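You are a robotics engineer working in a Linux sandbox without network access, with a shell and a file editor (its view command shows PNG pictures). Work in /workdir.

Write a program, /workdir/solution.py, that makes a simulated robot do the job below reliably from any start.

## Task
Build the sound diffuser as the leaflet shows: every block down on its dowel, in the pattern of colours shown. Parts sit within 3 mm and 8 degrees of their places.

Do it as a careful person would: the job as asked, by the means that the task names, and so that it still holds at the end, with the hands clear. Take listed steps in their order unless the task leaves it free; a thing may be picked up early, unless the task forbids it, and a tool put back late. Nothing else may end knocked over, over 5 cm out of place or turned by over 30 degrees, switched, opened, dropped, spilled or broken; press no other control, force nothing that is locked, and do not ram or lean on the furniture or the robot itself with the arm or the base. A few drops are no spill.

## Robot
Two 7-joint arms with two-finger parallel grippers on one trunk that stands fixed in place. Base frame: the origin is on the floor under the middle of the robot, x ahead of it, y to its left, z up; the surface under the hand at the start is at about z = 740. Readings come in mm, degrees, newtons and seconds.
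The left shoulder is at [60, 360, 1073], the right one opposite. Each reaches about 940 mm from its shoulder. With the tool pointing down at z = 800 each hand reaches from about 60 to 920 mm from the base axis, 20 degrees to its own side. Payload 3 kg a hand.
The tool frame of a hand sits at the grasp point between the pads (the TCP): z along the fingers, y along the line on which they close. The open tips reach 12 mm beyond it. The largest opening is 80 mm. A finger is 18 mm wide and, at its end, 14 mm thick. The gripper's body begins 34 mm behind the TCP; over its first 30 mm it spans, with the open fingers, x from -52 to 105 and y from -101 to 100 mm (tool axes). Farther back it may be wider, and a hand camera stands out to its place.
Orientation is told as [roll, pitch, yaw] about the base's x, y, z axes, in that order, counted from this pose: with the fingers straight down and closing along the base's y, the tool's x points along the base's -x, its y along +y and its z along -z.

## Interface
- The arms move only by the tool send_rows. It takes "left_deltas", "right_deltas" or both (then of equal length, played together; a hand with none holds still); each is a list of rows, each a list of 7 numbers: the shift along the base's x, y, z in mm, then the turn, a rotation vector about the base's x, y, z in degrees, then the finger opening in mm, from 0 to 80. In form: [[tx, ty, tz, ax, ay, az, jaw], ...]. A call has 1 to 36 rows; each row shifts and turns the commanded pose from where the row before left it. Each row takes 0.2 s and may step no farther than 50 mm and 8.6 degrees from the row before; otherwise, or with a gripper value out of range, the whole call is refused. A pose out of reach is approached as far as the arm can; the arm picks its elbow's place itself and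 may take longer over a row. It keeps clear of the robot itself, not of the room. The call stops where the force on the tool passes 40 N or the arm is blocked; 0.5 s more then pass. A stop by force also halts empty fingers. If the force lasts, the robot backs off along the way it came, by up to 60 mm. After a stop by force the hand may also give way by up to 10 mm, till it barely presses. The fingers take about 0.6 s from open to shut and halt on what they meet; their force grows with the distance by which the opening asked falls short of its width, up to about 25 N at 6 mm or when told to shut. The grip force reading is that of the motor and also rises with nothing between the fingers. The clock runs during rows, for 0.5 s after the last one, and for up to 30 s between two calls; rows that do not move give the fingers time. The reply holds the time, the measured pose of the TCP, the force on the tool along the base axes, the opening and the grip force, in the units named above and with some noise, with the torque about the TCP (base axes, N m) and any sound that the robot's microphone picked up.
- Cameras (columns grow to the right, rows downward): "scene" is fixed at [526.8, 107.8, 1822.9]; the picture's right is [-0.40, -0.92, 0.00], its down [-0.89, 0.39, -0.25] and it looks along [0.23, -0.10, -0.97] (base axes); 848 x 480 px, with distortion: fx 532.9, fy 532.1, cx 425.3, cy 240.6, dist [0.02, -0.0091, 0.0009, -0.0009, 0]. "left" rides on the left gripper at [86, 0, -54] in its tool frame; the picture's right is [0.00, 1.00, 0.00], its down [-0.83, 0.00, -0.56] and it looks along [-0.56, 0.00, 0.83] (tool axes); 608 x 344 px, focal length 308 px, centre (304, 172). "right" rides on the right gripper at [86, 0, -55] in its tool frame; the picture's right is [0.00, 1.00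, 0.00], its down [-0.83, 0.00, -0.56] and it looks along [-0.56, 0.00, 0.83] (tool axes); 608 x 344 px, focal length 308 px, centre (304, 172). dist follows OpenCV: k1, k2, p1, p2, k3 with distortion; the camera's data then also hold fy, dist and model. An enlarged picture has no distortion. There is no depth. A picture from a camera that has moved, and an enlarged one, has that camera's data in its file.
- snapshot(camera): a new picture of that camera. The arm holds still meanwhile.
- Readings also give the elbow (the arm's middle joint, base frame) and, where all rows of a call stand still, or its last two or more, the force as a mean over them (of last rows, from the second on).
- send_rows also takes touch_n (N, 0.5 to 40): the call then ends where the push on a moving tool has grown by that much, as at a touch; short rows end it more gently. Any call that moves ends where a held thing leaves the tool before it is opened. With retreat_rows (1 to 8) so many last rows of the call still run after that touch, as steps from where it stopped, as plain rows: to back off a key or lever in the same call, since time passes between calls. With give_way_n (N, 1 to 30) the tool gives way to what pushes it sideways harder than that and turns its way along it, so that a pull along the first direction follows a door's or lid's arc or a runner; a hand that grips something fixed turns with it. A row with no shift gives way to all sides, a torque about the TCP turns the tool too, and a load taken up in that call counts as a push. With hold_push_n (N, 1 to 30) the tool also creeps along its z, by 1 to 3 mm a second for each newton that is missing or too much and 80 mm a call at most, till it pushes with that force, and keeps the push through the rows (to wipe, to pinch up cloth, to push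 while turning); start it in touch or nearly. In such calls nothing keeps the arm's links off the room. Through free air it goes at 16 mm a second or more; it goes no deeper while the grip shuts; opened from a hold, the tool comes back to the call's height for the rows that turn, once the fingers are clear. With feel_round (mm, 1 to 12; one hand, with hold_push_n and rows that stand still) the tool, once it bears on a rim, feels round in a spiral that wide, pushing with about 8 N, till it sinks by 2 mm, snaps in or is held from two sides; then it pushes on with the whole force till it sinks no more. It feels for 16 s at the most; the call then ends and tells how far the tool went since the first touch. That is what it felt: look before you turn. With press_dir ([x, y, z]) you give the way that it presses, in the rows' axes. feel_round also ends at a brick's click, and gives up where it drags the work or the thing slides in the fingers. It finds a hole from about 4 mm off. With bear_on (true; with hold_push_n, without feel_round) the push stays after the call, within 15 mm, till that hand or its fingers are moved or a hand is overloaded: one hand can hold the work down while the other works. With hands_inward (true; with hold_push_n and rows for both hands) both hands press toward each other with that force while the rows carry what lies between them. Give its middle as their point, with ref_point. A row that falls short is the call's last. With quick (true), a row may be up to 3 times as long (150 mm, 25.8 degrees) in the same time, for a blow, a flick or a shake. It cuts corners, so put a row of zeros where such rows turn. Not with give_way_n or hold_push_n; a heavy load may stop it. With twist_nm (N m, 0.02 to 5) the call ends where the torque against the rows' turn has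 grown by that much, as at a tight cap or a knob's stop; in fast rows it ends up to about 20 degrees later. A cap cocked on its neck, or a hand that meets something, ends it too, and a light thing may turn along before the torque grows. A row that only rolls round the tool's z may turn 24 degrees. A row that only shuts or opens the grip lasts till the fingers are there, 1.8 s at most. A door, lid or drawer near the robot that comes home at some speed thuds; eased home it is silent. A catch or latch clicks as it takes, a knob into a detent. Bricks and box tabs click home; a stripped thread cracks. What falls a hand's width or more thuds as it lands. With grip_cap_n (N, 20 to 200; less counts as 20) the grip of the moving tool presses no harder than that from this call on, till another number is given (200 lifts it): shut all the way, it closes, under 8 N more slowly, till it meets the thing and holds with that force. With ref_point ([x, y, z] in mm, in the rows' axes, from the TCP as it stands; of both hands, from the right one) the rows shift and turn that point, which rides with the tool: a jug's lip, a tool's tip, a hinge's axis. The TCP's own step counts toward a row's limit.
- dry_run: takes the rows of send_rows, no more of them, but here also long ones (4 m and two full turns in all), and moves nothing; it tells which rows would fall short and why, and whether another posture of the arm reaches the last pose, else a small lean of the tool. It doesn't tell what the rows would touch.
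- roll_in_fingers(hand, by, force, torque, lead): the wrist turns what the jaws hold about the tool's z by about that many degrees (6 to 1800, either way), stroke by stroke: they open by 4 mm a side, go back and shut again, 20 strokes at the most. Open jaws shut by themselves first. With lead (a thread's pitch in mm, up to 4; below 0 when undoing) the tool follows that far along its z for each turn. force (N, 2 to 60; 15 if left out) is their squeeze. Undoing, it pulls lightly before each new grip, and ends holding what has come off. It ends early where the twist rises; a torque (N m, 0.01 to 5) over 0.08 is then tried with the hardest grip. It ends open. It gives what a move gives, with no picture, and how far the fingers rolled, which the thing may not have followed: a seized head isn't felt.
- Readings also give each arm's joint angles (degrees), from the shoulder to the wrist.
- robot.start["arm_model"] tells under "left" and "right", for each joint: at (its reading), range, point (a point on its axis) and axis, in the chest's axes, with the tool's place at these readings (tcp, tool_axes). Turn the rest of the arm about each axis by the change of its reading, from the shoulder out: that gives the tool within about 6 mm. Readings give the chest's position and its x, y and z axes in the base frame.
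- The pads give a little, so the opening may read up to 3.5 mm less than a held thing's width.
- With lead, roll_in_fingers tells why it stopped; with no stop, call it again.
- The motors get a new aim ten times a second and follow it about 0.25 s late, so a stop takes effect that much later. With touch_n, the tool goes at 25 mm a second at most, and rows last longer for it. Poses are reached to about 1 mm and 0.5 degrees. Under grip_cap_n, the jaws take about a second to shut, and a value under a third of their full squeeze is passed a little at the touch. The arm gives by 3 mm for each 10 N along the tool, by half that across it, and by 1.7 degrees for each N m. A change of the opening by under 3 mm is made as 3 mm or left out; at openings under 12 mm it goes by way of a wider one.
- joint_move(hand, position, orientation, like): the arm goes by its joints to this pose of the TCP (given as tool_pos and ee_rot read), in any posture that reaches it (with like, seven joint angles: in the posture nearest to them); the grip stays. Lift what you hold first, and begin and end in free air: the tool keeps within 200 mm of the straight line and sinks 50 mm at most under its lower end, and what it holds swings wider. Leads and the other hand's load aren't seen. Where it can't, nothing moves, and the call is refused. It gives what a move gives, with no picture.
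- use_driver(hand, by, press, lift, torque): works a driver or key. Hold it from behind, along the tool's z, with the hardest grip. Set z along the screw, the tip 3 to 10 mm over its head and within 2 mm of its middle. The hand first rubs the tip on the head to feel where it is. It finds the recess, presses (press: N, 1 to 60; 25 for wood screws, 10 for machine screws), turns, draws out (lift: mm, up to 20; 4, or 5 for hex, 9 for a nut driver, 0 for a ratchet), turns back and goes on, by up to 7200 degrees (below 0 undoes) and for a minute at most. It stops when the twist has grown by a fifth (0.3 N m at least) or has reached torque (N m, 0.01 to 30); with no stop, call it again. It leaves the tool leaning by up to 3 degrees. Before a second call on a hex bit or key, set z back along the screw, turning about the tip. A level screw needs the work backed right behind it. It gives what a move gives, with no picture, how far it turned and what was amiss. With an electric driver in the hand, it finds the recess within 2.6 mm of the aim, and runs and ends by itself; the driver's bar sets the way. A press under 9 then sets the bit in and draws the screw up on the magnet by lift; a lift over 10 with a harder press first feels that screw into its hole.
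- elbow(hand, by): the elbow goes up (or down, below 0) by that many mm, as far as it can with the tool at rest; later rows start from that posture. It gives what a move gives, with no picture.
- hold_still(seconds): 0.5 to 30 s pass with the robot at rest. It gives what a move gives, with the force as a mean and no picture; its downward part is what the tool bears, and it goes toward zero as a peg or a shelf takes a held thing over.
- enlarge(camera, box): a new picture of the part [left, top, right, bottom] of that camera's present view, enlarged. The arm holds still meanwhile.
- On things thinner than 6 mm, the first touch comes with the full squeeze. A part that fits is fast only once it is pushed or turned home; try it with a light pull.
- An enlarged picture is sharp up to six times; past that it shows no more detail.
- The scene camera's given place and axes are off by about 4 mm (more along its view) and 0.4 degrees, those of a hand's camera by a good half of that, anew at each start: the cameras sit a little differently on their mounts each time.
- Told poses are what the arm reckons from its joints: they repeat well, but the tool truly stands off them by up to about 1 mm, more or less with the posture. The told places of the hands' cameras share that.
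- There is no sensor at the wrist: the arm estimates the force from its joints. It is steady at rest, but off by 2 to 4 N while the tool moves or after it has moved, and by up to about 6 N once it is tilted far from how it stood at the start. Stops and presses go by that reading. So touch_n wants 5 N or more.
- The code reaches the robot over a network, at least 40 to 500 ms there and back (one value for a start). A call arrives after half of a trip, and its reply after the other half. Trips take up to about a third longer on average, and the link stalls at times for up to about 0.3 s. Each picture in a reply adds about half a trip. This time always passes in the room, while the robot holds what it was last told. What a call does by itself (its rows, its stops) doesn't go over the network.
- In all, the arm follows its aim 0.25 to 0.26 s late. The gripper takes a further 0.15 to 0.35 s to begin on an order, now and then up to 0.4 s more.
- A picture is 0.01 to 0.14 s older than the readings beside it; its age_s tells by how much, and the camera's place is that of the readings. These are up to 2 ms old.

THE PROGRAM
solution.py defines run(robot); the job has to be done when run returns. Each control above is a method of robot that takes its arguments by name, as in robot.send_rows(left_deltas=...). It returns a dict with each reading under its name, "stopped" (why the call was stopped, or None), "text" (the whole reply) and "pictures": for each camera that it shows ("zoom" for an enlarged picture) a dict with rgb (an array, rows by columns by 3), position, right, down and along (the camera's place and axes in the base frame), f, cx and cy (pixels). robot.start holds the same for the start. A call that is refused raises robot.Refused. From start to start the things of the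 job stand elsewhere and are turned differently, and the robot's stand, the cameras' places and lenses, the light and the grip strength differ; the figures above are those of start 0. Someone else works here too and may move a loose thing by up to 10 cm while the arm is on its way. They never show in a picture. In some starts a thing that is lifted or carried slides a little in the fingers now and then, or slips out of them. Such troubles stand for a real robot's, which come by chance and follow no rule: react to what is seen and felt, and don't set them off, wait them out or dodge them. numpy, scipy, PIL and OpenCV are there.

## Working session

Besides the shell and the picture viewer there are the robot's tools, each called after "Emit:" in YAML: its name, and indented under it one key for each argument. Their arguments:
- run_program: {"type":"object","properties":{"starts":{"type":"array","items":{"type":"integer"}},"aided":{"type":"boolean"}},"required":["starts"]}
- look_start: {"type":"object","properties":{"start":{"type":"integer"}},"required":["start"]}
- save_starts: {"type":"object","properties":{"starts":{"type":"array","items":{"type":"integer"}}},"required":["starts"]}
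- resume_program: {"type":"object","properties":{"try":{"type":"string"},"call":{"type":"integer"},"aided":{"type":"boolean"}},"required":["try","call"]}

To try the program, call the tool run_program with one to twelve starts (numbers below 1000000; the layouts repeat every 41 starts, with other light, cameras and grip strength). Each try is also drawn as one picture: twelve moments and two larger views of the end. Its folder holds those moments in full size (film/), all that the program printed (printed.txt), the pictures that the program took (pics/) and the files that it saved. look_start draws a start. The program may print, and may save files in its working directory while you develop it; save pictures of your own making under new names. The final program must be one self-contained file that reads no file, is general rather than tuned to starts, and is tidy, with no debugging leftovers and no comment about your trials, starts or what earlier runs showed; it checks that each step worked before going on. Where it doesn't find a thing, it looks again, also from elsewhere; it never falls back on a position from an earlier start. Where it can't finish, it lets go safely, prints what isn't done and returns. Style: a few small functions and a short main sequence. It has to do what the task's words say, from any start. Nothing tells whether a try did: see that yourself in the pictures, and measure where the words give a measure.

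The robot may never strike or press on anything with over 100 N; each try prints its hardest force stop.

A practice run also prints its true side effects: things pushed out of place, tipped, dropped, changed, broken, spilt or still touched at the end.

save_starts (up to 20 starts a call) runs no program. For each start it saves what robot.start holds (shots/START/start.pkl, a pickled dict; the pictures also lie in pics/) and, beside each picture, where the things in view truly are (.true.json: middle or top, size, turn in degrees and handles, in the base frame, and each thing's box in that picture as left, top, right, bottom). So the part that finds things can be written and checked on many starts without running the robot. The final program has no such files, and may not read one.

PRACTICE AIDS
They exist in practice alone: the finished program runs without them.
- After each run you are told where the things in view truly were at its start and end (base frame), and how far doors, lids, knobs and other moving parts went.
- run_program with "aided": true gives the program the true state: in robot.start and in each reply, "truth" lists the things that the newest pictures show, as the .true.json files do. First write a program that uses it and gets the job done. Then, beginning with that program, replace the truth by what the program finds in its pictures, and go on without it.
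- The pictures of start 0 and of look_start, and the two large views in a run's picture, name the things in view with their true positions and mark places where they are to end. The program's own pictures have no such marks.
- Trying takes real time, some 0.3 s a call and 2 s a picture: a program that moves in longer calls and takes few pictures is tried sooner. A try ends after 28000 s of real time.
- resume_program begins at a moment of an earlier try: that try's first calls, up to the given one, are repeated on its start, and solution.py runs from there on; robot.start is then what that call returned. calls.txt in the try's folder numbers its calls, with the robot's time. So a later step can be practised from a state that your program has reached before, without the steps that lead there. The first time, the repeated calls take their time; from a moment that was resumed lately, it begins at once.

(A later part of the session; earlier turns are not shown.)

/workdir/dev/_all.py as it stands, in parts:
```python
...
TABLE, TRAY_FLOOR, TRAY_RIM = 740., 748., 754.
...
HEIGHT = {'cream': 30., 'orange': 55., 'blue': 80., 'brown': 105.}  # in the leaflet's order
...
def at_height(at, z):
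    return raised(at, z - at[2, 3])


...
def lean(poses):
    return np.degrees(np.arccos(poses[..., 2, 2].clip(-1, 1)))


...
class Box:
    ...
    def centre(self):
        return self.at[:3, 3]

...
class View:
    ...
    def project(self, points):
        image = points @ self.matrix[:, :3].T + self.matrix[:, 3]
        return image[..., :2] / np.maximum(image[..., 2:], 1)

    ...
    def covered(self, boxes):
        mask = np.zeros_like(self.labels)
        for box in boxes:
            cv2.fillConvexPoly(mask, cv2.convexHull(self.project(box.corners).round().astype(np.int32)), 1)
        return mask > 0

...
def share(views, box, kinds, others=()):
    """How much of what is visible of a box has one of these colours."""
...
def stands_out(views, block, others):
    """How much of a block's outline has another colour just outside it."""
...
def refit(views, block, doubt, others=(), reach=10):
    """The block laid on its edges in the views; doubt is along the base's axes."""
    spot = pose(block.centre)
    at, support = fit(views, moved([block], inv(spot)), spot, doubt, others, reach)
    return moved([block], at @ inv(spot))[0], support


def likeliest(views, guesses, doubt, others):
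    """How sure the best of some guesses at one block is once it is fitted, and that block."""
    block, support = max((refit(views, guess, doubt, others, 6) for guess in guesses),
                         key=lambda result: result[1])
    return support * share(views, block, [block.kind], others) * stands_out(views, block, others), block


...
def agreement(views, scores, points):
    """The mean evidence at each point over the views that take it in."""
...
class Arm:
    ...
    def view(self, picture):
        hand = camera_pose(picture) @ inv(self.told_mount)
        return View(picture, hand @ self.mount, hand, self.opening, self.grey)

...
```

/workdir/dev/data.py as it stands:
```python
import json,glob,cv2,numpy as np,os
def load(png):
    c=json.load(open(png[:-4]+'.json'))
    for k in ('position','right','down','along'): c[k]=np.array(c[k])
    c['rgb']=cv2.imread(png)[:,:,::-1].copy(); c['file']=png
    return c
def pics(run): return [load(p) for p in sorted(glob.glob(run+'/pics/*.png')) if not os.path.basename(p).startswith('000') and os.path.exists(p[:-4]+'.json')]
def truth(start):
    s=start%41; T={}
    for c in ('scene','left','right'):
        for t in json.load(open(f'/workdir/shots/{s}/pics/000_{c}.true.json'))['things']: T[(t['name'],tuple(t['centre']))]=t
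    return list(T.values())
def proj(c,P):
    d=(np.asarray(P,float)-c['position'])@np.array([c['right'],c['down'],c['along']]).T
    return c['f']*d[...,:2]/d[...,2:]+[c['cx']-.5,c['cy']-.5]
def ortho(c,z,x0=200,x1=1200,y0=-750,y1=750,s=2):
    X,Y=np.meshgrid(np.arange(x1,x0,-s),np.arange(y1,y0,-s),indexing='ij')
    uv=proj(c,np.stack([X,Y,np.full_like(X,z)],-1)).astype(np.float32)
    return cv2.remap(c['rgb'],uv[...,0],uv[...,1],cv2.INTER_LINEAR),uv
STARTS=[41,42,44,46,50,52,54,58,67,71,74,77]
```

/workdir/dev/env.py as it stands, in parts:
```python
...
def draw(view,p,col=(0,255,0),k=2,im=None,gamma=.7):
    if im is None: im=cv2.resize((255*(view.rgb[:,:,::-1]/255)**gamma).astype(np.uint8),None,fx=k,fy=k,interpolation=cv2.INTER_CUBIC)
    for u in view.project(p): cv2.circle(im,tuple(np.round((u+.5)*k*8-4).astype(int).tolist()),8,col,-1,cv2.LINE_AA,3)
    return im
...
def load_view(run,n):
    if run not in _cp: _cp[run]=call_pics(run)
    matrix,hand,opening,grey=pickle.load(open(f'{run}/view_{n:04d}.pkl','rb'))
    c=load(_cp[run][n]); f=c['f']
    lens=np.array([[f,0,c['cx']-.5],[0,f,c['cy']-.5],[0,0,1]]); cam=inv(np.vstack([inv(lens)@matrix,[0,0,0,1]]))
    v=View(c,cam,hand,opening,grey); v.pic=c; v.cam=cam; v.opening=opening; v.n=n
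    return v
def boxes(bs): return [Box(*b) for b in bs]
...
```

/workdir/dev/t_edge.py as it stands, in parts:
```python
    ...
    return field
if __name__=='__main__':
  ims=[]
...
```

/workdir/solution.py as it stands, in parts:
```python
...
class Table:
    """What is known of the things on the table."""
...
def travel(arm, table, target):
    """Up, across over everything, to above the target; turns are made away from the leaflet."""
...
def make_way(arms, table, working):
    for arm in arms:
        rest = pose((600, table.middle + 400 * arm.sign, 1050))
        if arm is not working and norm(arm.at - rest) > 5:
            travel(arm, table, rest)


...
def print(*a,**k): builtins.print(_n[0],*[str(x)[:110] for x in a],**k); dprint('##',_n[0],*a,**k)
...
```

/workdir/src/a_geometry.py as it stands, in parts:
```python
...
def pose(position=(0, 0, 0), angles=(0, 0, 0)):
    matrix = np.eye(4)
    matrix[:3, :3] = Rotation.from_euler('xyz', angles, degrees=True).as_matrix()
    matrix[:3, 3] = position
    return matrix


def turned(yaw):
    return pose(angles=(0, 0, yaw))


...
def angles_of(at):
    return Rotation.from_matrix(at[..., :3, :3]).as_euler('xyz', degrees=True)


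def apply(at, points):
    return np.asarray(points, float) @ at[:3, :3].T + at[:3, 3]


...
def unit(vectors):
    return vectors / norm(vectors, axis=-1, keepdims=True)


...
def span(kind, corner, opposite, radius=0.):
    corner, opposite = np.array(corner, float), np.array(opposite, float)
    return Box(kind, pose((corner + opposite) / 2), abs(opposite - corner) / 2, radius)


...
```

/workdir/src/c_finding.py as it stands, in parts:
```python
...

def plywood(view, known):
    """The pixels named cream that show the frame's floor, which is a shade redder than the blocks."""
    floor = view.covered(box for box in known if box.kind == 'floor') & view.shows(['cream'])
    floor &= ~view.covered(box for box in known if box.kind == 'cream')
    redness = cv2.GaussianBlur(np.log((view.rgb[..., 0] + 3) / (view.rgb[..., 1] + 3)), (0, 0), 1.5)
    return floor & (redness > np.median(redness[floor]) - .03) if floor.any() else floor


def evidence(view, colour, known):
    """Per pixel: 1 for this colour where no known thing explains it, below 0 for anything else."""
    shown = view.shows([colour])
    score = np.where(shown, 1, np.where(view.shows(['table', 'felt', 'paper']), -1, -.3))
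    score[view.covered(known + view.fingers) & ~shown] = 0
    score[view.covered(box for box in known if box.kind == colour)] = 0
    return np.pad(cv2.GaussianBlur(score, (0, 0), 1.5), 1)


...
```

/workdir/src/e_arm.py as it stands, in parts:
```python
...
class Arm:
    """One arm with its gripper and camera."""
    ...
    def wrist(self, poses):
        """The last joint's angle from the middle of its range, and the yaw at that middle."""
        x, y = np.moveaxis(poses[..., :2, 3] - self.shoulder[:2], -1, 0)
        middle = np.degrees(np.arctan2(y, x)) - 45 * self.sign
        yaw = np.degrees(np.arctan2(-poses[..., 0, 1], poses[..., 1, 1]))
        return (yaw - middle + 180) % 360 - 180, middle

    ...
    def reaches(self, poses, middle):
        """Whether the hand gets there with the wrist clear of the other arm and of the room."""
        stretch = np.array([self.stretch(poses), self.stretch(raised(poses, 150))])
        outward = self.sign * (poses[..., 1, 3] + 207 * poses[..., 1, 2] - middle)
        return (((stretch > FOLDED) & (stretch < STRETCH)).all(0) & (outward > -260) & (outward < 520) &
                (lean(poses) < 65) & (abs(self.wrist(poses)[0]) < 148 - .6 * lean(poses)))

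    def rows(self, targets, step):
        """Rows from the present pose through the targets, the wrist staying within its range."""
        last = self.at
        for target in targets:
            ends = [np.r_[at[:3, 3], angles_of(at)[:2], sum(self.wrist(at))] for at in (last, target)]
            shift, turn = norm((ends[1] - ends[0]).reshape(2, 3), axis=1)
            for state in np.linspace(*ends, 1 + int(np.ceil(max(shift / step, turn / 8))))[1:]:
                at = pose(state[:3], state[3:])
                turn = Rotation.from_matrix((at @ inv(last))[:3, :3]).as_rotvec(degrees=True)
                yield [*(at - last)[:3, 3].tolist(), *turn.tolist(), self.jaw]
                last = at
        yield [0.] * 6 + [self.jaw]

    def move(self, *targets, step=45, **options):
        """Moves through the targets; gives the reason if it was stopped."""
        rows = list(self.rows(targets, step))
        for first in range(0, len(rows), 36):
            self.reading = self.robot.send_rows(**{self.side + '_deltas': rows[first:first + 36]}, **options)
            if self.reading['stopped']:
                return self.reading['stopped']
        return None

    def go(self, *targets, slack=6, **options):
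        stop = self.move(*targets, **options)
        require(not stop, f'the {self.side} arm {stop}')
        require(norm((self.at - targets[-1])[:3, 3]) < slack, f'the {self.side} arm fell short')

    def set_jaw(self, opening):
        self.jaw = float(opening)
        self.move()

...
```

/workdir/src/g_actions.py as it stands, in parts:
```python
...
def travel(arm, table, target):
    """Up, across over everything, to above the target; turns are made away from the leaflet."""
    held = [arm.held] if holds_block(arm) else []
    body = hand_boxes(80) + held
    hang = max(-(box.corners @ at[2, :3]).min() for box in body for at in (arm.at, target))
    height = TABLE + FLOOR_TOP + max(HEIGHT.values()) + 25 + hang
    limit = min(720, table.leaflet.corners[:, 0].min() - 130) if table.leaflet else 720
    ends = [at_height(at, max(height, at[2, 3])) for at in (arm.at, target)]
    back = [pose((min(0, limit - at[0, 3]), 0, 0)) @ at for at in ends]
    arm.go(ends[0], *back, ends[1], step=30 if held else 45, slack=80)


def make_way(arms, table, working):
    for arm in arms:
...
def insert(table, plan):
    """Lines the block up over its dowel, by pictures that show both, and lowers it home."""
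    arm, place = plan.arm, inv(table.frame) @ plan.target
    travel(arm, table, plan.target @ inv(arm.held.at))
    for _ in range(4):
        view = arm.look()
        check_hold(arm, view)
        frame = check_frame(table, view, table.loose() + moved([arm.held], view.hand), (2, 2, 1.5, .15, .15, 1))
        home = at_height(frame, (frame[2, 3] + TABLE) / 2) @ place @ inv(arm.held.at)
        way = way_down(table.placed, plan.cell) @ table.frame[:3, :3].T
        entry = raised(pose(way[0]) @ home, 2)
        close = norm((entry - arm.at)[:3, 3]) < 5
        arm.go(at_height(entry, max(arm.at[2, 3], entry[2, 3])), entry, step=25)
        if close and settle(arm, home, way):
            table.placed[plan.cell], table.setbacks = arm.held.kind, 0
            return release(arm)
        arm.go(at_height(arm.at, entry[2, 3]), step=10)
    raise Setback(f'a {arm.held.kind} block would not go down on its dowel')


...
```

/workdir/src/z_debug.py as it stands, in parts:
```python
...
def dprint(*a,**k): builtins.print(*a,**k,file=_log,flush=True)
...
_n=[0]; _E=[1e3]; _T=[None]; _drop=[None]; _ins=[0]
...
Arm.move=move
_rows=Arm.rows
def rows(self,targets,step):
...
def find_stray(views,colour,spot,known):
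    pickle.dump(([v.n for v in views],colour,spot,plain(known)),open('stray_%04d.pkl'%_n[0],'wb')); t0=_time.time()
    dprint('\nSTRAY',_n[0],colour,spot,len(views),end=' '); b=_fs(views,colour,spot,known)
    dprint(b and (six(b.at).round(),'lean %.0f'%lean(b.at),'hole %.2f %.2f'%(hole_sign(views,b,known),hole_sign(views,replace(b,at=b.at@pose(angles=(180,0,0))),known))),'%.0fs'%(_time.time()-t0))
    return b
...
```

```bash
cd /workdir; python3 - <<'E'
import re
p='src/e_arm.py'; s=open(p).read()
old=s[s.index("    def rows(self"):s.index("    def move(self")]
new='''    def rows(self, targets, step):
        """Rows from the present pose through the targets, the wrist staying within its range."""
        def state(at):
            yaw = sum(self.wrist(at))
            return np.r_[at[:3, 3], turn_vector(turned(-yaw) @ at), yaw]

        last = self.at
        for target in targets:
            shift, tilt, spin = map(norm, np.split(state(target) - state(last), (3, 6)))
            count = int(np.ceil(max(shift / step, (tilt + spin) / 8.4)))
            for between in np.linspace(state(last), state(target), 1 + count)[1:]:
                at = pose(between[:3], (0, 0, between[6]))
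                at[:3, :3] = at[:3, :3] @ Rotation.from_rotvec(between[3:6], degrees=True).as_matrix()
                yield [*(at - last)[:3, 3].tolist(), *turn_vector(at @ inv(last)).tolist(), self.jaw]
                last = at
        yield [0.] * 6 + [self.jaw]

'''
s=s.replace(old,new); open(p,'w').write(s)
p='src/a_geometry.py'; s=open(p).read()
s=s.replace('''def apply(at, points):''','''def turn_vector(at):
    return Rotation.from_matrix(at[:3, :3]).as_rotvec(degrees=True)


def apply(at, points):''')
open(p,'w').write(s)
p='src/c_finding.py'; s=open(p).read()
s=s.replace(s[s.index("def plywood("):s.index("def evidence(")],''); open(p,'w').write(s)
E
cat > dev/t_rows.py <<'E'
exec(open('/workdir/dev/env.py').read())
class R: start={}
rnd=np.random.default_rng(0); worst=0; err=0
for k in range(500):
    a=Arm(R,'left'); p=lambda: pose(rnd.uniform((400,-100,800),(800,400,1000)),(0,0,rnd.uniform(-180,180)))@pose(angles=(rnd.uniform(-20,20),0,0))@pose(angles=(0,rnd.uniform(-60,60),0))
    s,t=p(),p(); a.reading={'left_tool_pos':s[:3,3],'left_ee_rot':angles_of(s)}
    rows=np.array(list(a.rows([t],45))); worst=max(worst,norm(rows[:,3:6],axis=1).max())
    M=s.copy()
    for r in rows: M[:3,3]+=r[:3]; M[:3,:3]=Rotation.from_rotvec(r[3:6],degrees=True).as_matrix()@M[:3,:3]
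    err=max(err,abs(M-t).max())
print(worst,err)
E
python3 dev/t_rows.py
cat src/[a-y]_*.py > solution.py; cat >> solution.py <<'E'

np.set_printoptions(precision=0, suppress=True, linewidth=200)
def swing(arm):
    w=apply(arm.at,(0,0,207))-arm.shoulder; n=unit(np.cross((0,0,1),w))
    return (np.array(arm.reading[arm.side+'_elbow'])-arm.shoulder)@n
def show(arm,tag):
    print(tag,arm.at[:3,3],'wr %.0f'%arm.wrist(arm.at)[0],np.array(arm.reading[arm.side+'_elbow']),'sw %.0f'%swing(arm),np.array(arm.reading[arm.side+'_joint angles']))
def run(robot):
    arms,table=[Arm(robot,'left'),Arm(robot,'right')],Table()
    table.leaflet=span('leaflet',(950,-200,740),(1000,200,1000))
    arm=arms[0]; make_way(arms,table,arm); show(arm,'start')
    for rep,spot in enumerate([(651,22,778),(587,26,782),(450,150,780),(651,22,778),(587,26,782)]):
        stations = np.array([pose((*spot[:2], 905), (0, 0, yaw)) @ pose((-back, 0, 0), (0, pitch, 0))
                         for yaw, back, pitch in zip(range(0, 360, 45), [100, 10] * 4, [0, 15] * 4)])
        stations = stations[arm.reaches(stations, table.middle)]
        for k,station in enumerate(stations[arm.wrist(stations)[0].argsort()]):
            travel(arm, table, station)
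            if k in (0,3,len(stations)-1): show(arm,rep)
        if rep>=2:
            arm.reading=robot.elbow(hand='left',by=200); show(arm,'elbow'); print(arm.reading['text'].split('\n')[:1],[l for l in arm.reading['text'].split('\n') if not l.startswith(('left_','right_','chest','time'))])
E
```

```text
8.267554776644053 1.5543122344752192e-15
```

Emit:
run_program:
  starts: [5]

```text
start 5: the program ran to its end; ended at 97 s after 32 calls; force stops 0; side effects: none; picture: runs/017_start5/film.png
truly, at the start (base frame, mm): diffuser frame middle [673.0, -53.0, 755.0], turned -158.0 degrees; cream block middle [392.0, 193.0, 755.0], turned 49.0 degrees; orange block middle [595.0, -427.0, 775.0], turned -169.0 degrees; cream block middle [482.0, 133.0, 755.0], turned -66.0 degrees; blue block middle [758.0, 389.0, 788.0], turned -81.0 degrees; brown block middle [772.0, 122.0, 792.0], turned -18.0 degrees; orange block middle [672.0, -285.0, 775.0], turned -94.0 degrees; orange block middle [632.0, 326.0, 775.0], turned -140.0 degrees; brown block middle [769.0, -370.0, 800.0], turned -89.0 degrees; blue block middle [770.0, -286.0, 788.0], turned -91.0 degrees; cream block middle [463.0, -233.0, 755.0], turned 162.0 degrees; orange block middle [660.0, 389.0, 775.0], turned -98.0 degrees; blue block middle [655.0, -455.0, 788.0], turned -96.0 degrees; blue block middle [658.0, 242.0, 788.0], turned 125.0 degrees; cream block middle [414.0, 298.0, 755.0], turned 171.0 degrees; brown block middle [748.0, -435.0, 800.0], turned -136.0 degrees
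truly, at the end (base frame, mm): diffuser frame middle [673.0, -53.0, 755.0], turned -158.0 degrees; cream block middle [392.0, 193.0, 755.0], turned 49.0 degrees; orange block middle [595.0, -427.0, 775.0], turned -169.0 degrees; cream block middle [482.0, 133.0, 755.0], turned -66.0 degrees; blue block middle [758.0, 389.0, 788.0], turned -81.0 degrees; brown block middle [772.0, 122.0, 792.0], turned -18.0 degrees; orange block middle [672.0, -285.0, 775.0], turned -94.0 degrees; orange block middle [632.0, 326.0, 775.0], turned -140.0 degrees; brown block middle [769.0, -370.0, 800.0], turned -89.0 degrees; blue block middle [770.0, -286.0, 788.0], turned -91.0 degrees; cream block middle [463.0, -233.0, 755.0], turned 162.0 degrees; orange block middle [660.0, 389.0, 775.0], turned -98.0 degrees; blue block middle [655.0, -455.0, 788.0], turned -96.0 degrees; blue block middle [658.0, 242.0, 788.0], turned 125.0 degrees; cream block middle [414.0, 298.0, 755.0], turned 171.0 degrees; brown block middle [748.0, -435.0, 800.0], turned -136.0 degrees
start [ 478.   80. 1025.] wr 79 [ 107.  326. 1394.] sw -2 [ 29.  -4.   4. 131.   0.  53.  33.]
0 [658.  30. 904.] wr -61 [ 278.  254. 1292.] sw 31 [ 22.  34.  11.  98. -27.  49. -86.]
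0 [551.  21. 906.] wr 80 [ 210.  247. 1340.] sw -8 [ 39.  20.  -4. 117.   2.  42.  34.]
0 [644.  15. 905.] wr 120 [ 277.  233. 1282.] sw -18 [32. 36. -6. 92. 21. 59. 60.]
1 [687.  27. 905.] wr -107 [ 320.  289. 1258.] sw 59 [   8.   42.   26.   86.  -21.   57. -141.]
1 [580.  33. 905.] wr 32 [ 261.  246. 1304.] sw 15 [27. 30.  7. 98. -7. 66. -8.]
1 [581.  19. 905.] wr 123 [ 247.  255. 1319.] sw -3 [ 29.  26.   1. 107.  18.  52.  64.]
2 [548. 149. 905.] wr -112 [ 205.  332. 1365.] sw 32 [  -4.   13.   27.  131.   -9.   38. -150.]
2 [443. 156. 905.] wr 28 [ 156.  318. 1382.] sw 11 [  4.   4.  26. 139.  -7.  53. -11.]
2 [443. 143. 905.] wr 120 [ 140.  324. 1388.] sw -2 [ -2.   1.  28. 145.  21.  41.  55.]
elbow [443. 143. 905.] wr 120 [ 140.  324. 1388.] sw -2 [ -2.   1.  28. 145.  21.  41.  55.]
['time: 58.4'] ['left hand out of reach, approached as far as the arm can: row 1']
3 [658.  28. 904.] wr -61 [ 307.  300. 1278.] sw 86 [  3.  38.  34.  96. -44.  55. -77.]
3 [551.  22. 905.] wr 80 [ 237.  286. 1337.] sw 40 [ 14.  22.  22. 117. -12.  43.  43.]
3 [645.  14. 905.] wr 120 [ 302.  281. 1278.] sw 37 [12. 37. 18. 92.  4. 57. 70.]
elbow [645.  14. 905.] wr 120 [ 302.  281. 1278.] sw 37 [12. 37. 18. 92.  4. 57. 70.]
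['time: 75.7'] ['left hand out of reach, approached as far as the arm can: row 1']
4 [689.  26. 905.] wr -107 [ 345.  335. 1230.] sw 112 [  -7.   51.   48.   84.  -40.   63. -132.]
4 [580.  34. 904.] wr 32 [ 290.  290. 1294.] sw 67 [  7.  34.  31.  98. -21.  69.   1.]
4 [580.  18. 906.] wr 123 [ 271.  298. 1315.] sw 47 [  7.  29.  25. 108.   3.  50.  72.]
elbow [580.  18. 906.] wr 123 [ 251.  262. 1319.] sw 5 [ 25.  26.   6. 107.  15.  52.  65.]
['time: 97.2'] ['left hand out of reach, approached as far as the arm can: row 1']
```

```bash
cd /workdir; python3 - <<'E'
p='src/e_arm.py'; s=open(p).read()
s=s.replace('''    def set_jaw(self, opening):''','''    def raise_elbow(self):
        """Turning the hand lets the elbow wander aside, towards the wall or the other arm."""
        aside = unit(np.cross((0, 0, 1), apply(self.at, (0, 0, 207)) - self.shoulder))
        if abs((self.reading[self.side + '_elbow'] - self.shoulder) @ aside) > 60:
            self.reading = self.robot.elbow(hand=self.side, by=200)

    def set_jaw(self, opening):''')
open(p,'w').write(s)
p='src/g_actions.py'; s=open(p).read()
s=s.replace('''step=30 if held else 45, slack=80)
''','''step=30 if held else 45, slack=80)
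    if not held:
        arm.raise_elbow()
''')
s=s.replace("arm.go(at_height(entry, max(arm.at[2, 3], entry[2, 3])), entry, step=25)","arm.go(at_height(entry, max(arm.at[2, 3], entry[2, 3])), entry, touch_n=9)")
open(p,'w').write(s)
p='src/z_debug.py'; s=open(p).read()
s=s.replace("_rows=Arm.rows","""_re=Arm.raise_elbow
def raise_elbow(self):
    n=_n[0]; e=self.reading[self.side+'_elbow']; a=self.at; _re(self)
    if _n[0]>n: dprint('ELBOW',n,self.side,e,self.reading[self.side+'_elbow'],'%.1f'%norm((self.at-a)[:3,3]),self.opening)
Arm.raise_elbow=raise_elbow
_rows=Arm.rows""")
open(p,'w').write(s)
E
cat > dev/t_see.py <<'E'
exec(open('/workdir/dev/env.py').read())
ims=[]
for run,n,sel in (('runs/016_start5',101,slice(0,8,2)),('runs/016_start7',118,slice(0,8,2)),('runs/016_start5',700,slice(1,8,2))):
    f=[f for f in sorted(glob.glob(run+'/stray_*')) if int(f[-8:-4])<=n][-1]
    ns,colour,spot,known=pickle.load(open(f,'rb')); known=boxes(known); col=[]; print(f,ns,spot)
    for k in (ns[sel]+ns)[:3]:
        v=load_view(run,k); im=draw(v,np.zeros((0,3)),k=2,gamma=1)
        c=2*v.project([b for b in known if b.kind=='floor'][0].centre); x=int(np.clip(c[0]-300,0,1216-600)); y=int(np.clip(c[1]-220,0,688-440))
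        col.append(im[y:y+440,x:x+600])
    ims.append(np.vstack(col))
cv2.imwrite('view/a.png',np.hstack(ims))
E
python3 dev/t_see.py
```

```text
runs/016_start5/stray_0101.pkl [91, 93, 95, 97, 99, 101] [639.  48. 761.]
runs/016_start7/stray_0118.pkl [108, 110, 112, 114, 116, 118] [504. -33. 752.]
runs/016_start5/stray_0700.pkl [696, 698, 700, 634, 636, 638, 640, 643, 645, 647, 649] [720. -24. 770.]
```

View /workdir/view/a.png

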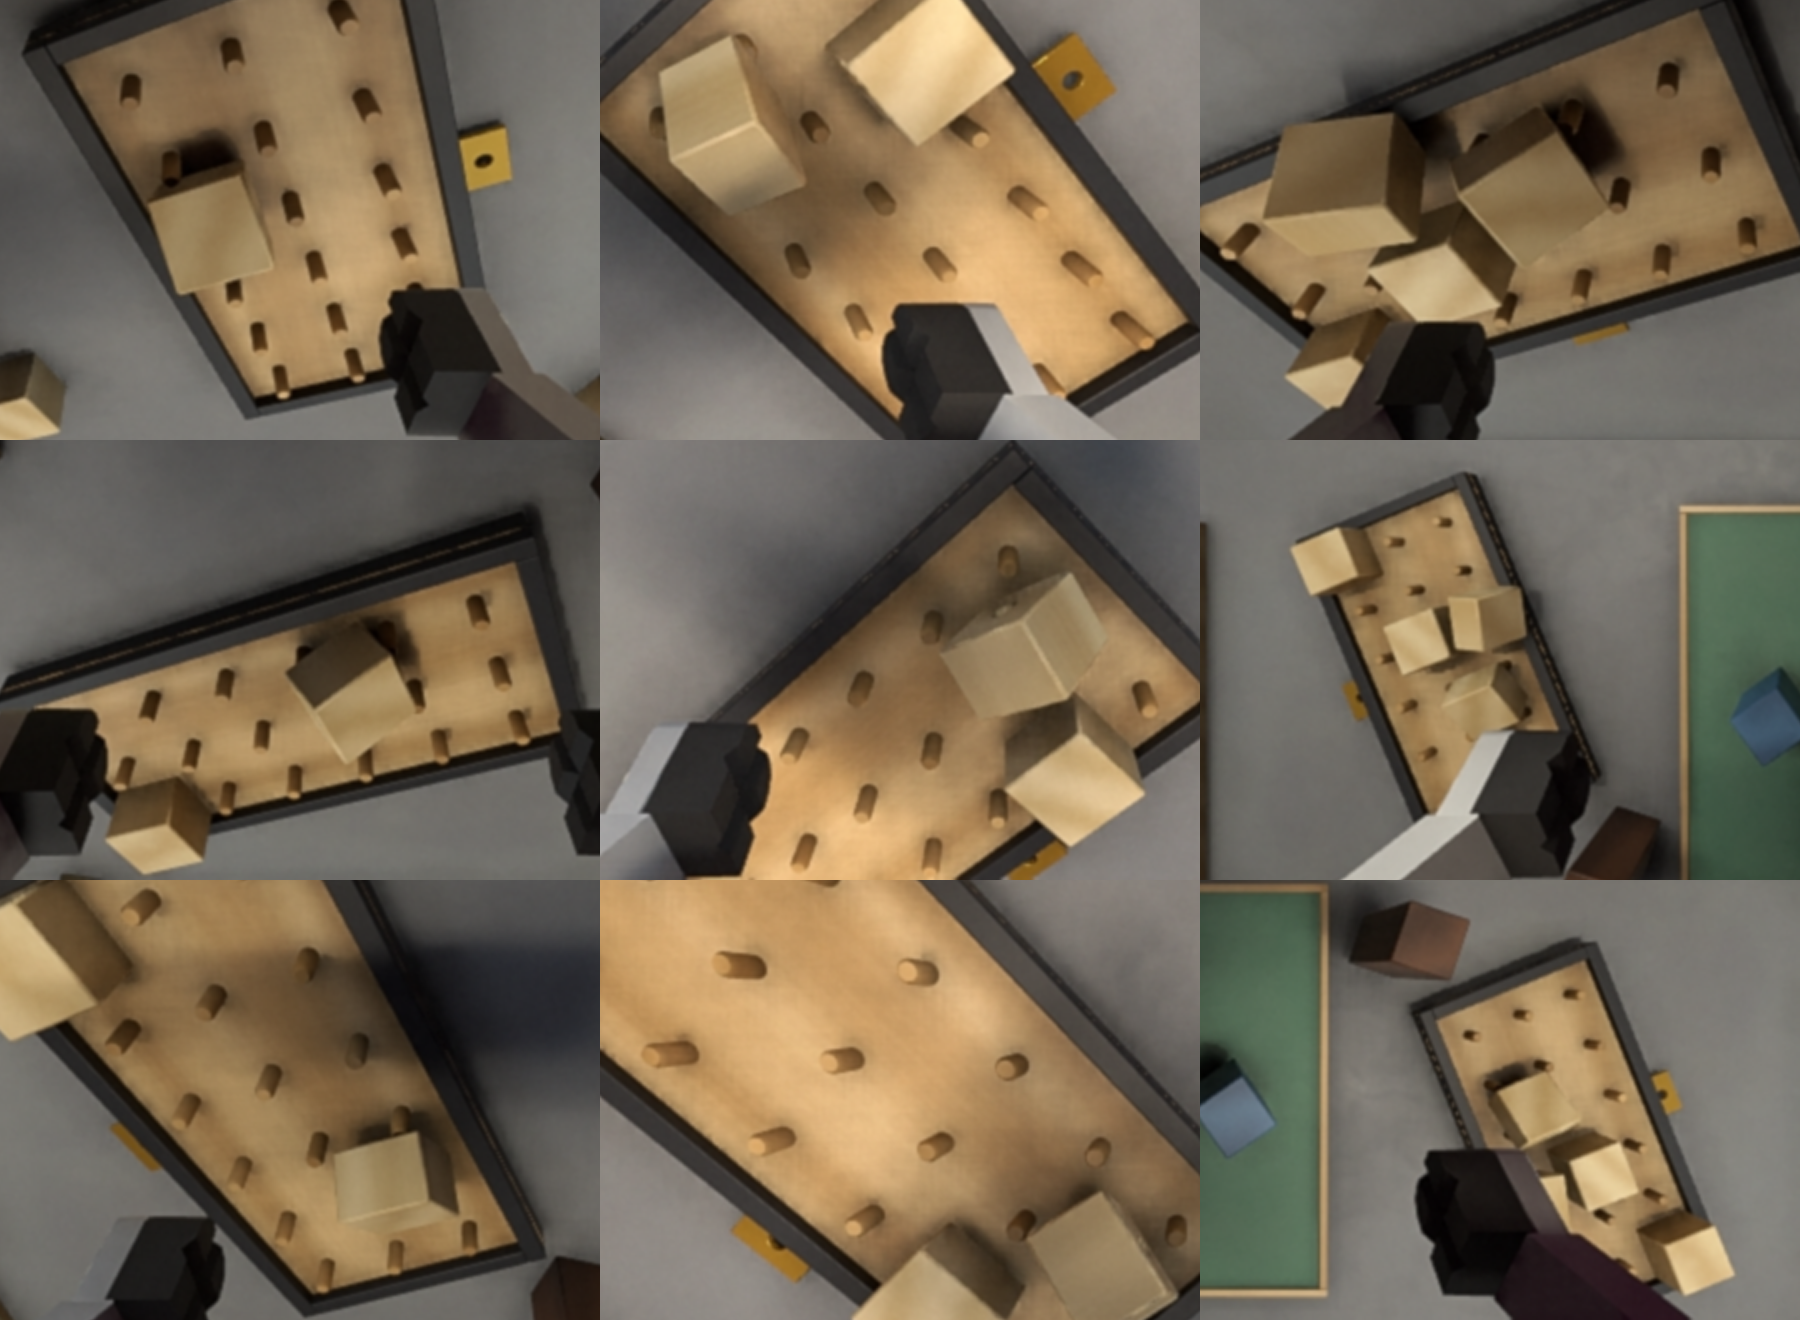

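```bash
cd /workdir; ls runs/*/stray_*.pkl | awk -F/ '{print $2}' | uniq -c; grep -h -A0 "^STRAY" runs/01[1-5]*/log.txt | cut -c1-170 | head -30; for r in runs/016*; do grep "^STRAY" $r/log.txt | cut -c1-130 | head -30; done
```

```text
      7 014_start3
      5 015_start4
     13 015_start5
     39 016_start5
      1 016_start7
STRAY 300 blue [621. 156. 815.] 6 bl 0.60 [624 153]; (array([ 624.,  153.,  793.,   -1.,    1., -113.]), 'lean 1', 'hole 0.00 -0.95') 1s
--
STRAY 381 brown [837. 309. 752.] 10 br 0.62 [826 306]; (array([826., 306., 800.,   0.,  -0.,  -9.]), 'lean 0', 'hole 0.00 -0.88') 2s
--
STRAY 443 brown [873. 300. 752.] 9 br 0.84 [861 301]; (array([ 861.,  301.,  770.,  166.,  -85., -174.]), 'lean 95', 'hole 0.00 -0.17') 2s
--
STRAY 480 brown [396.   87.  792.5] 6 br 0.68 [395  85]; (array([395.,  85., 791., 180.,   0.,  90.]), 'lean 180', 'hole 2.76 0.00') 2s
--
STRAY 505 brown [ 438. -249.  760.] 6 br 0.98 [ 440 -247]; (array([ 440., -247.,  760., -104.,   90.,  116.]), 'lean 90', 'hole 0.09 -0.07') 2s
--
STRAY 529 brown [ 480.  -291.   792.5] 6 br 0.87 [ 480 -291]; (array([ 480., -291.,  793.,    0.,    0.,   -0.]), 'lean 0', 'hole 0.00 -0.84') 2s
--
STRAY 599 brown [441. 201. 806.] 6 br 0.66 [438 213]; (array([438., 213., 791.,   0.,  -0.,   1.]), 'lean 0', 'hole 0.00 -0.69') 2s
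--
STRAY 67 cream [378. 210. 752.] 6 cr 0.67 [381 209]; (array([ 381.,  209.,  753.,   -3.,   -1., -130.]), 'lean 3', 'hole 0.00 -0.95') 2s
--
STRAY 200 orange [ 396. -240.  752.] 6 or 0.82 [ 386 -241]; (array([ 386., -241.,  758., -137.,  -89.,  136.]), 'lean 91', 'hole 0.26 -0.10') 3s
--
STRAY 224 orange [ 459.  -207.   767.5] 6 or 0.82 [ 459 -207]; (array([ 459., -207.,  765.,   -0.,   -0.,  -91.]), 'lean 0', 'hole 0.00 -1.05') 3s
--
STRAY 371 brown [ 711. -267.  752.] 5 br 0.87 [ 707 -264]; (array([ 707., -264.,  799.,    0.,   -0., -172.]), 'lean 0', 'hole 0.00 -0.01') 2s
--
STRAY 445 brown [ 630. -375.  752.] 6 br 0.79 [ 628 -365]; (array([ 628., -365.,  800.,   -0.,    0.,   17.]), 'lean 0', 'hole 0.00 -0.19') 3s
--
STRAY 73 blue [657. 237. 770.] 6 bl 0.37 [658 243]; (array([658., 243., 792.,   1.,  -0., -63.]), 'lean 1', 'hole 0.00 -0.58') 3s
--
STRAY 85 orange [630. 327. 770.] 6 or 0.38 [633 326]; (array([ 633.,  326.,  779.,    2.,    5., -140.]), 'lean 6', 'hole 0.00 -0.78') 3s
--
STRAY 124 brown [765. 309. 752.] 6 br 0.32 [760 303]; None 4s
--
STRAY 89 cream [711.  57. 752.] 4 cr 0.10 [701  -3]; None 1s
STRAY 101 cream [639.  48. 761.] 6 cr 0.07 [651  16]; None 1s
STRAY 113 cream [567.  12. 752.] 6 cr 0.04 [578 -14]; None 1s
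STRAY 158 cream [405. 300. 752.] 5 cr 0.32 [415 298]; None 2s
STRAY 166 cream [711.  57. 752.] 4 cr 0.09 [701  -4]; None 1s
STRAY 166 cream [891. 138. 779.] 8 cr 0.34 [895 124]; None 1s
STRAY 178 cream [504. -15. 752.] 6 cr 0.13 [522 -24]; None 1s
STRAY 225 cream [477. 138. 752.] 6 cr 0.43 [480 135]; None 2s
STRAY 237 cream [504. -15. 752.] 6 cr 0.15 [520 -26]; None 2s
STRAY 247 cream [666.  57. 752.] 5 cr 0.08 [656  11]; None 2s
STRAY 287 cream [477. 138. 761.] 6 cr 0.80 [480 136]; (array([ 480.,  136.,  755.,   -1.,    1., -155.]), 'lean 1', 'hole 0.00 -0.
STRAY 299 cream [504. -15. 752.] 6 cr 0.14 [522 -27]; None 2s
STRAY 311 cream [630.  39. 752.] 6 cr 0.05 [644  13]; None 3s
STRAY 319 cream [711.  57. 752.] 4 cr 0.06 [704   1]; None 2s
STRAY 332 cream [603. -78. 752.] 6 cr 0.08 [599 -45]; None 2s
STRAY 394 cream [ 459. -231.  752.] 6 cr 0.73 [ 464 -234]; (array([ 464., -234.,  754.,    1.,   -0.,  -19.]), 'lean 1', 'hole 0.0
STRAY 406 cream [585. -87. 752.] 6 cr 0.09 [542 -33]; None 2s
STRAY 418 cream [513. -42. 752.] 6 cr 0.19 [530 -22]; None 3s
STRAY 431 cream [567.  12. 752.] 6 cr 0.07 [533 -26]; None 1s
STRAY 439 cream [711.  57. 752.] 4 cr 0.08 [713   2]; None 1s
STRAY 485 cream [ 459. -231.  752.] 6 cr 0.72 [ 464 -234]; (array([ 464., -234.,  754.,    0.,   -1.,  -18.]), 'lean 1', 'hole 0.0
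STRAY 497 cream [585. -87. 752.] 6 cr 0.11 [541 -31]; None 2s
STRAY 510 cream [504. -24. 752.] 6 cr 0.13 [522 -29]; None 2s
STRAY 518 cream [711.  57. 752.] 4 cr 0.14 [703  -2]; None 1s
STRAY 530 cream [567.  12. 752.] 6 cr 0.07 [535 -26]; None 2s
STRAY 576 cream [ 459. -231.  752.] 6 cr 0.72 [ 466 -236]; (array([ 466., -236.,  754.,   -1.,    0.,  161.]), 'lean 1', 'hole 0.0
STRAY 588 cream [585. -87. 752.] 6 cr 0.12 [538 -32]; None 2s
STRAY 600 cream [513. -42. 752.] 6 cr 0.17 [532 -22]; None 2s
STRAY 609 cream [711.  57. 752.] 4 cr 0.05 [688 -10]; None 1s
STRAY 621 cream [567.  12. 752.] 6 cr 0.10 [535 -26]; None 2s
STRAY 118 cream [504. -33. 752.] 6 cr 0.38 [517  -8]; (array([517.,  -8., 783., -78.,  26.,  -9.]), 'lean 79', 'hole 0.04 0.00') 2
```

```bash
cd /workdir; cat > dev/t_edge2.py <<'E'
exec(open('/workdir/dev/env.py').read())
SIGNS=np.array(list(itertools.product((-1,1),repeat=3)))
EDGES=np.array([(a,b) for a,b in itertools.combinations(range(8),2) if abs(SIGNS[a]-SIGNS[b]).sum()==2])
K=float(os.environ.get('K',.1)); W=float(os.environ.get('W',2)); N=int(os.environ.get('N',1000)); S=float(os.environ.get('S',25))
def new_edges(view, known):
    """Sharp edges that no known thing explains, as complex numbers at twice their normal's angle."""
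    fine, broad = (cv2.Sobel(light, -1, 1, 0) + 1j * cv2.Sobel(light, -1, 0, 1) for light in (view.light, cv2.GaussianBlur(view.light, (0, 0), 2)))
    slope = (fine - broad) / (cv2.blur(view.light, (9, 9)) + .03)
    field = (slope ** 2).sum(2) / ((abs(slope) ** 2).sum(2) + K)
    lines = [view.project(box.corners)[EDGES] for box in known + view.fingers]
    drawn = cv2.polylines(np.zeros_like(view.labels), np.vstack(lines).round().astype(np.int32), False, 1, 3)
    field[(drawn > 0) | view.covered(view.fingers + [b for b in known if b.kind in HEIGHT or b.kind=='dowel'])] = 0
    return field
from scipy.ndimage import gaussian_filter
def edge_match(view, field, corners):
    ends = view.project(corners)[:, EDGES]
    way = ends[:, :, 1] - ends[:, :, 0]
    pixels = ends[:, :, None, 0] + way[:, :, None] * np.array([[.2], [.5], [.8]])
    columns, rows = np.moveaxis((pixels + .5).clip(0, np.array(field.shape[::-1]) - 1).astype(int), -1, 0)
    turn = (way[..., 1] + 1j * way[..., 0]) ** 2
    return (field[rows, columns].mean(2) * turn / (abs(turn) + 50)).real.mean(1)
def stray_guesses2(views, colour, spot, known):
    random, scores = np.random.default_rng(0), [evidence(view, colour, known) for view in views]
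    fields=[new_edges(view, known) for view in views]
    half=block_at(colour, None).half
    hull = np.array(list(itertools.product((-.9, 0, .9), repeat=3))) * half
    poses = pose(spot)[None]
    for count, shift, turn, blur in ((60*N, S, 180, 4), (100, 5, 12, 3), (100, 4, 8, 2), (100, 2, 5, 1.5), (100, 1, 3, 1)):
        nudges = np.tile(np.eye(4), (len(poses) * count, 1, 1))
        nudges[:, :3, 3] = random.normal(0, shift, (len(nudges), 3))
        nudges[:, :3, :3] = Rotation.from_rotvec(random.normal(0, turn, (len(nudges), 3)), True).as_matrix()
        nudges[::count] = np.eye(4)
        tries = poses.repeat(count, 0) @ nudges
        points, corners = (p @ tries[:, :3, :3].transpose(0, 2, 1) + tries[:, None, :3, 3] for p in (hull, SIGNS*half))
        rating = agreement(views, scores, points).mean(1) - (TABLE - points[..., 2].min(1)).clip(0) / 20
        e=np.mean([edge_match(view, gaussian_filter(f, blur)*blur, corners) for view,f in zip(views,fields)],0)
        rating += W*e
        best = rating.reshape(60, -1).argmax(1) + np.arange(60) * (len(rating) // 60)
        best=best[rating[best].argsort()[::-1]]
        poses = tries[best]
    global top; top=(rating[best[0]],e[best[0]])
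    guesses = []
    for block in (block_at(colour, at) for at in poses):
        if all(norm(block.corners[:, None] - other.corners, axis=2).min(1).mean() > 4 for other in guesses):
            guesses.append(block)
    return guesses[:8]
def case(f):
    run=os.path.dirname(f); ns,colour,spot,known=pickle.load(open(f,'rb'))
    return [load_view(run,k) for k in ns],colour,spot,boxes(known)
if __name__=='__main__':
  if sys.argv[1]=='pic':
    ims=[]
    for f in sys.argv[2:]:
        views,colour,spot,known=case(f); col=[]
        for v in views[::2][:3]:
            F=new_edges(v,known)
            im=cv2.cvtColor(np.dstack([np.angle(F)%(2*np.pi)*180/2/np.pi,np.full(F.shape,200),abs(F)*255]).astype(np.uint8),cv2.COLOR_HSV2BGR); col.append(im)
        ims.append(np.vstack(col))
    cv2.imwrite('view/a.png',np.hstack(ims))
  else:
    for f in sys.argv[1:]:
        views,colour,spot,known=case(f); t=time.time()
        g=stray_guesses2(views,colour,spot,known); t=time.time()-t
        s,b=likeliest(views,g,(2,2,2,5,5,5),known); _,sup=refit(views,b,(1,1,1,1,1,1),known,4)
        print(f[5:-4].replace('/stray',''),colour,spot,'g',g[0].centre.round(),'%.2f %.2f'%top,'| sure %.2f'%s,b.centre.round(),'ln %.0f'%lean(b.at),'sup %.2f sh %.2f out %.2f %.0fs'%(sup,share(views,b,[colour],known),stands_out(views,b,known),t),flush=True)
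E
python3 dev/t_edge2.py pic runs/016_start5/stray_0101.pkl runs/016_start7/stray_0118.pkl; python3 dev/t_edge2.py runs/016_start5/stray_0{089,101,113,178,311,431}.pkl runs/016_start7/stray_0118.pkl
```

```text
016_start5_0089 cream [711.  57. 752.] g [647.  26. 778.] 1.29 0.34 | sure 0.25 [649.  27. 778.] ln 31 sup 0.81 sh 0.85 out 0.36 5s
016_start5_0101 cream [639.  48. 761.] g [648.  27. 779.] 1.31 0.30 | sure 0.32 [649.  27. 779.] ln 30 sup 0.76 sh 0.90 out 0.47 6s
016_start5_0113 cream [567.  12. 752.] g [645.  26. 778.] 1.07 0.19 | sure 0.35 [649.  27. 779.] ln 31 sup 0.79 sh 0.86 out 0.51 8s
016_start5_0178 cream [504. -15. 752.] g [521. -18. 764.] 0.85 0.07 | sure 0.19 [521. -20. 754.] ln 21 sup 0.45 sh 0.92 out 0.51 5s
016_start5_0311 cream [630.  39. 752.] g [649.  25. 779.] 1.34 0.31 | sure 0.36 [650.  25. 779.] ln 26 sup 0.74 sh 0.92 out 0.53 6s
016_start5_0431 cream [567.  12. 752.] g [650.  22. 776.] 1.05 0.20 | sure 0.43 [650.  24. 779.] ln 150 sup 0.84 sh 0.88 out 0.59 5s
016_start7_0118 cream [504. -33. 752.] g [517.  -8. 782.] 1.31 0.28 | sure 0.40 [517.  -8. 783.] ln 80 sup 0.78 sh 0.96 out 0.54 6s
```

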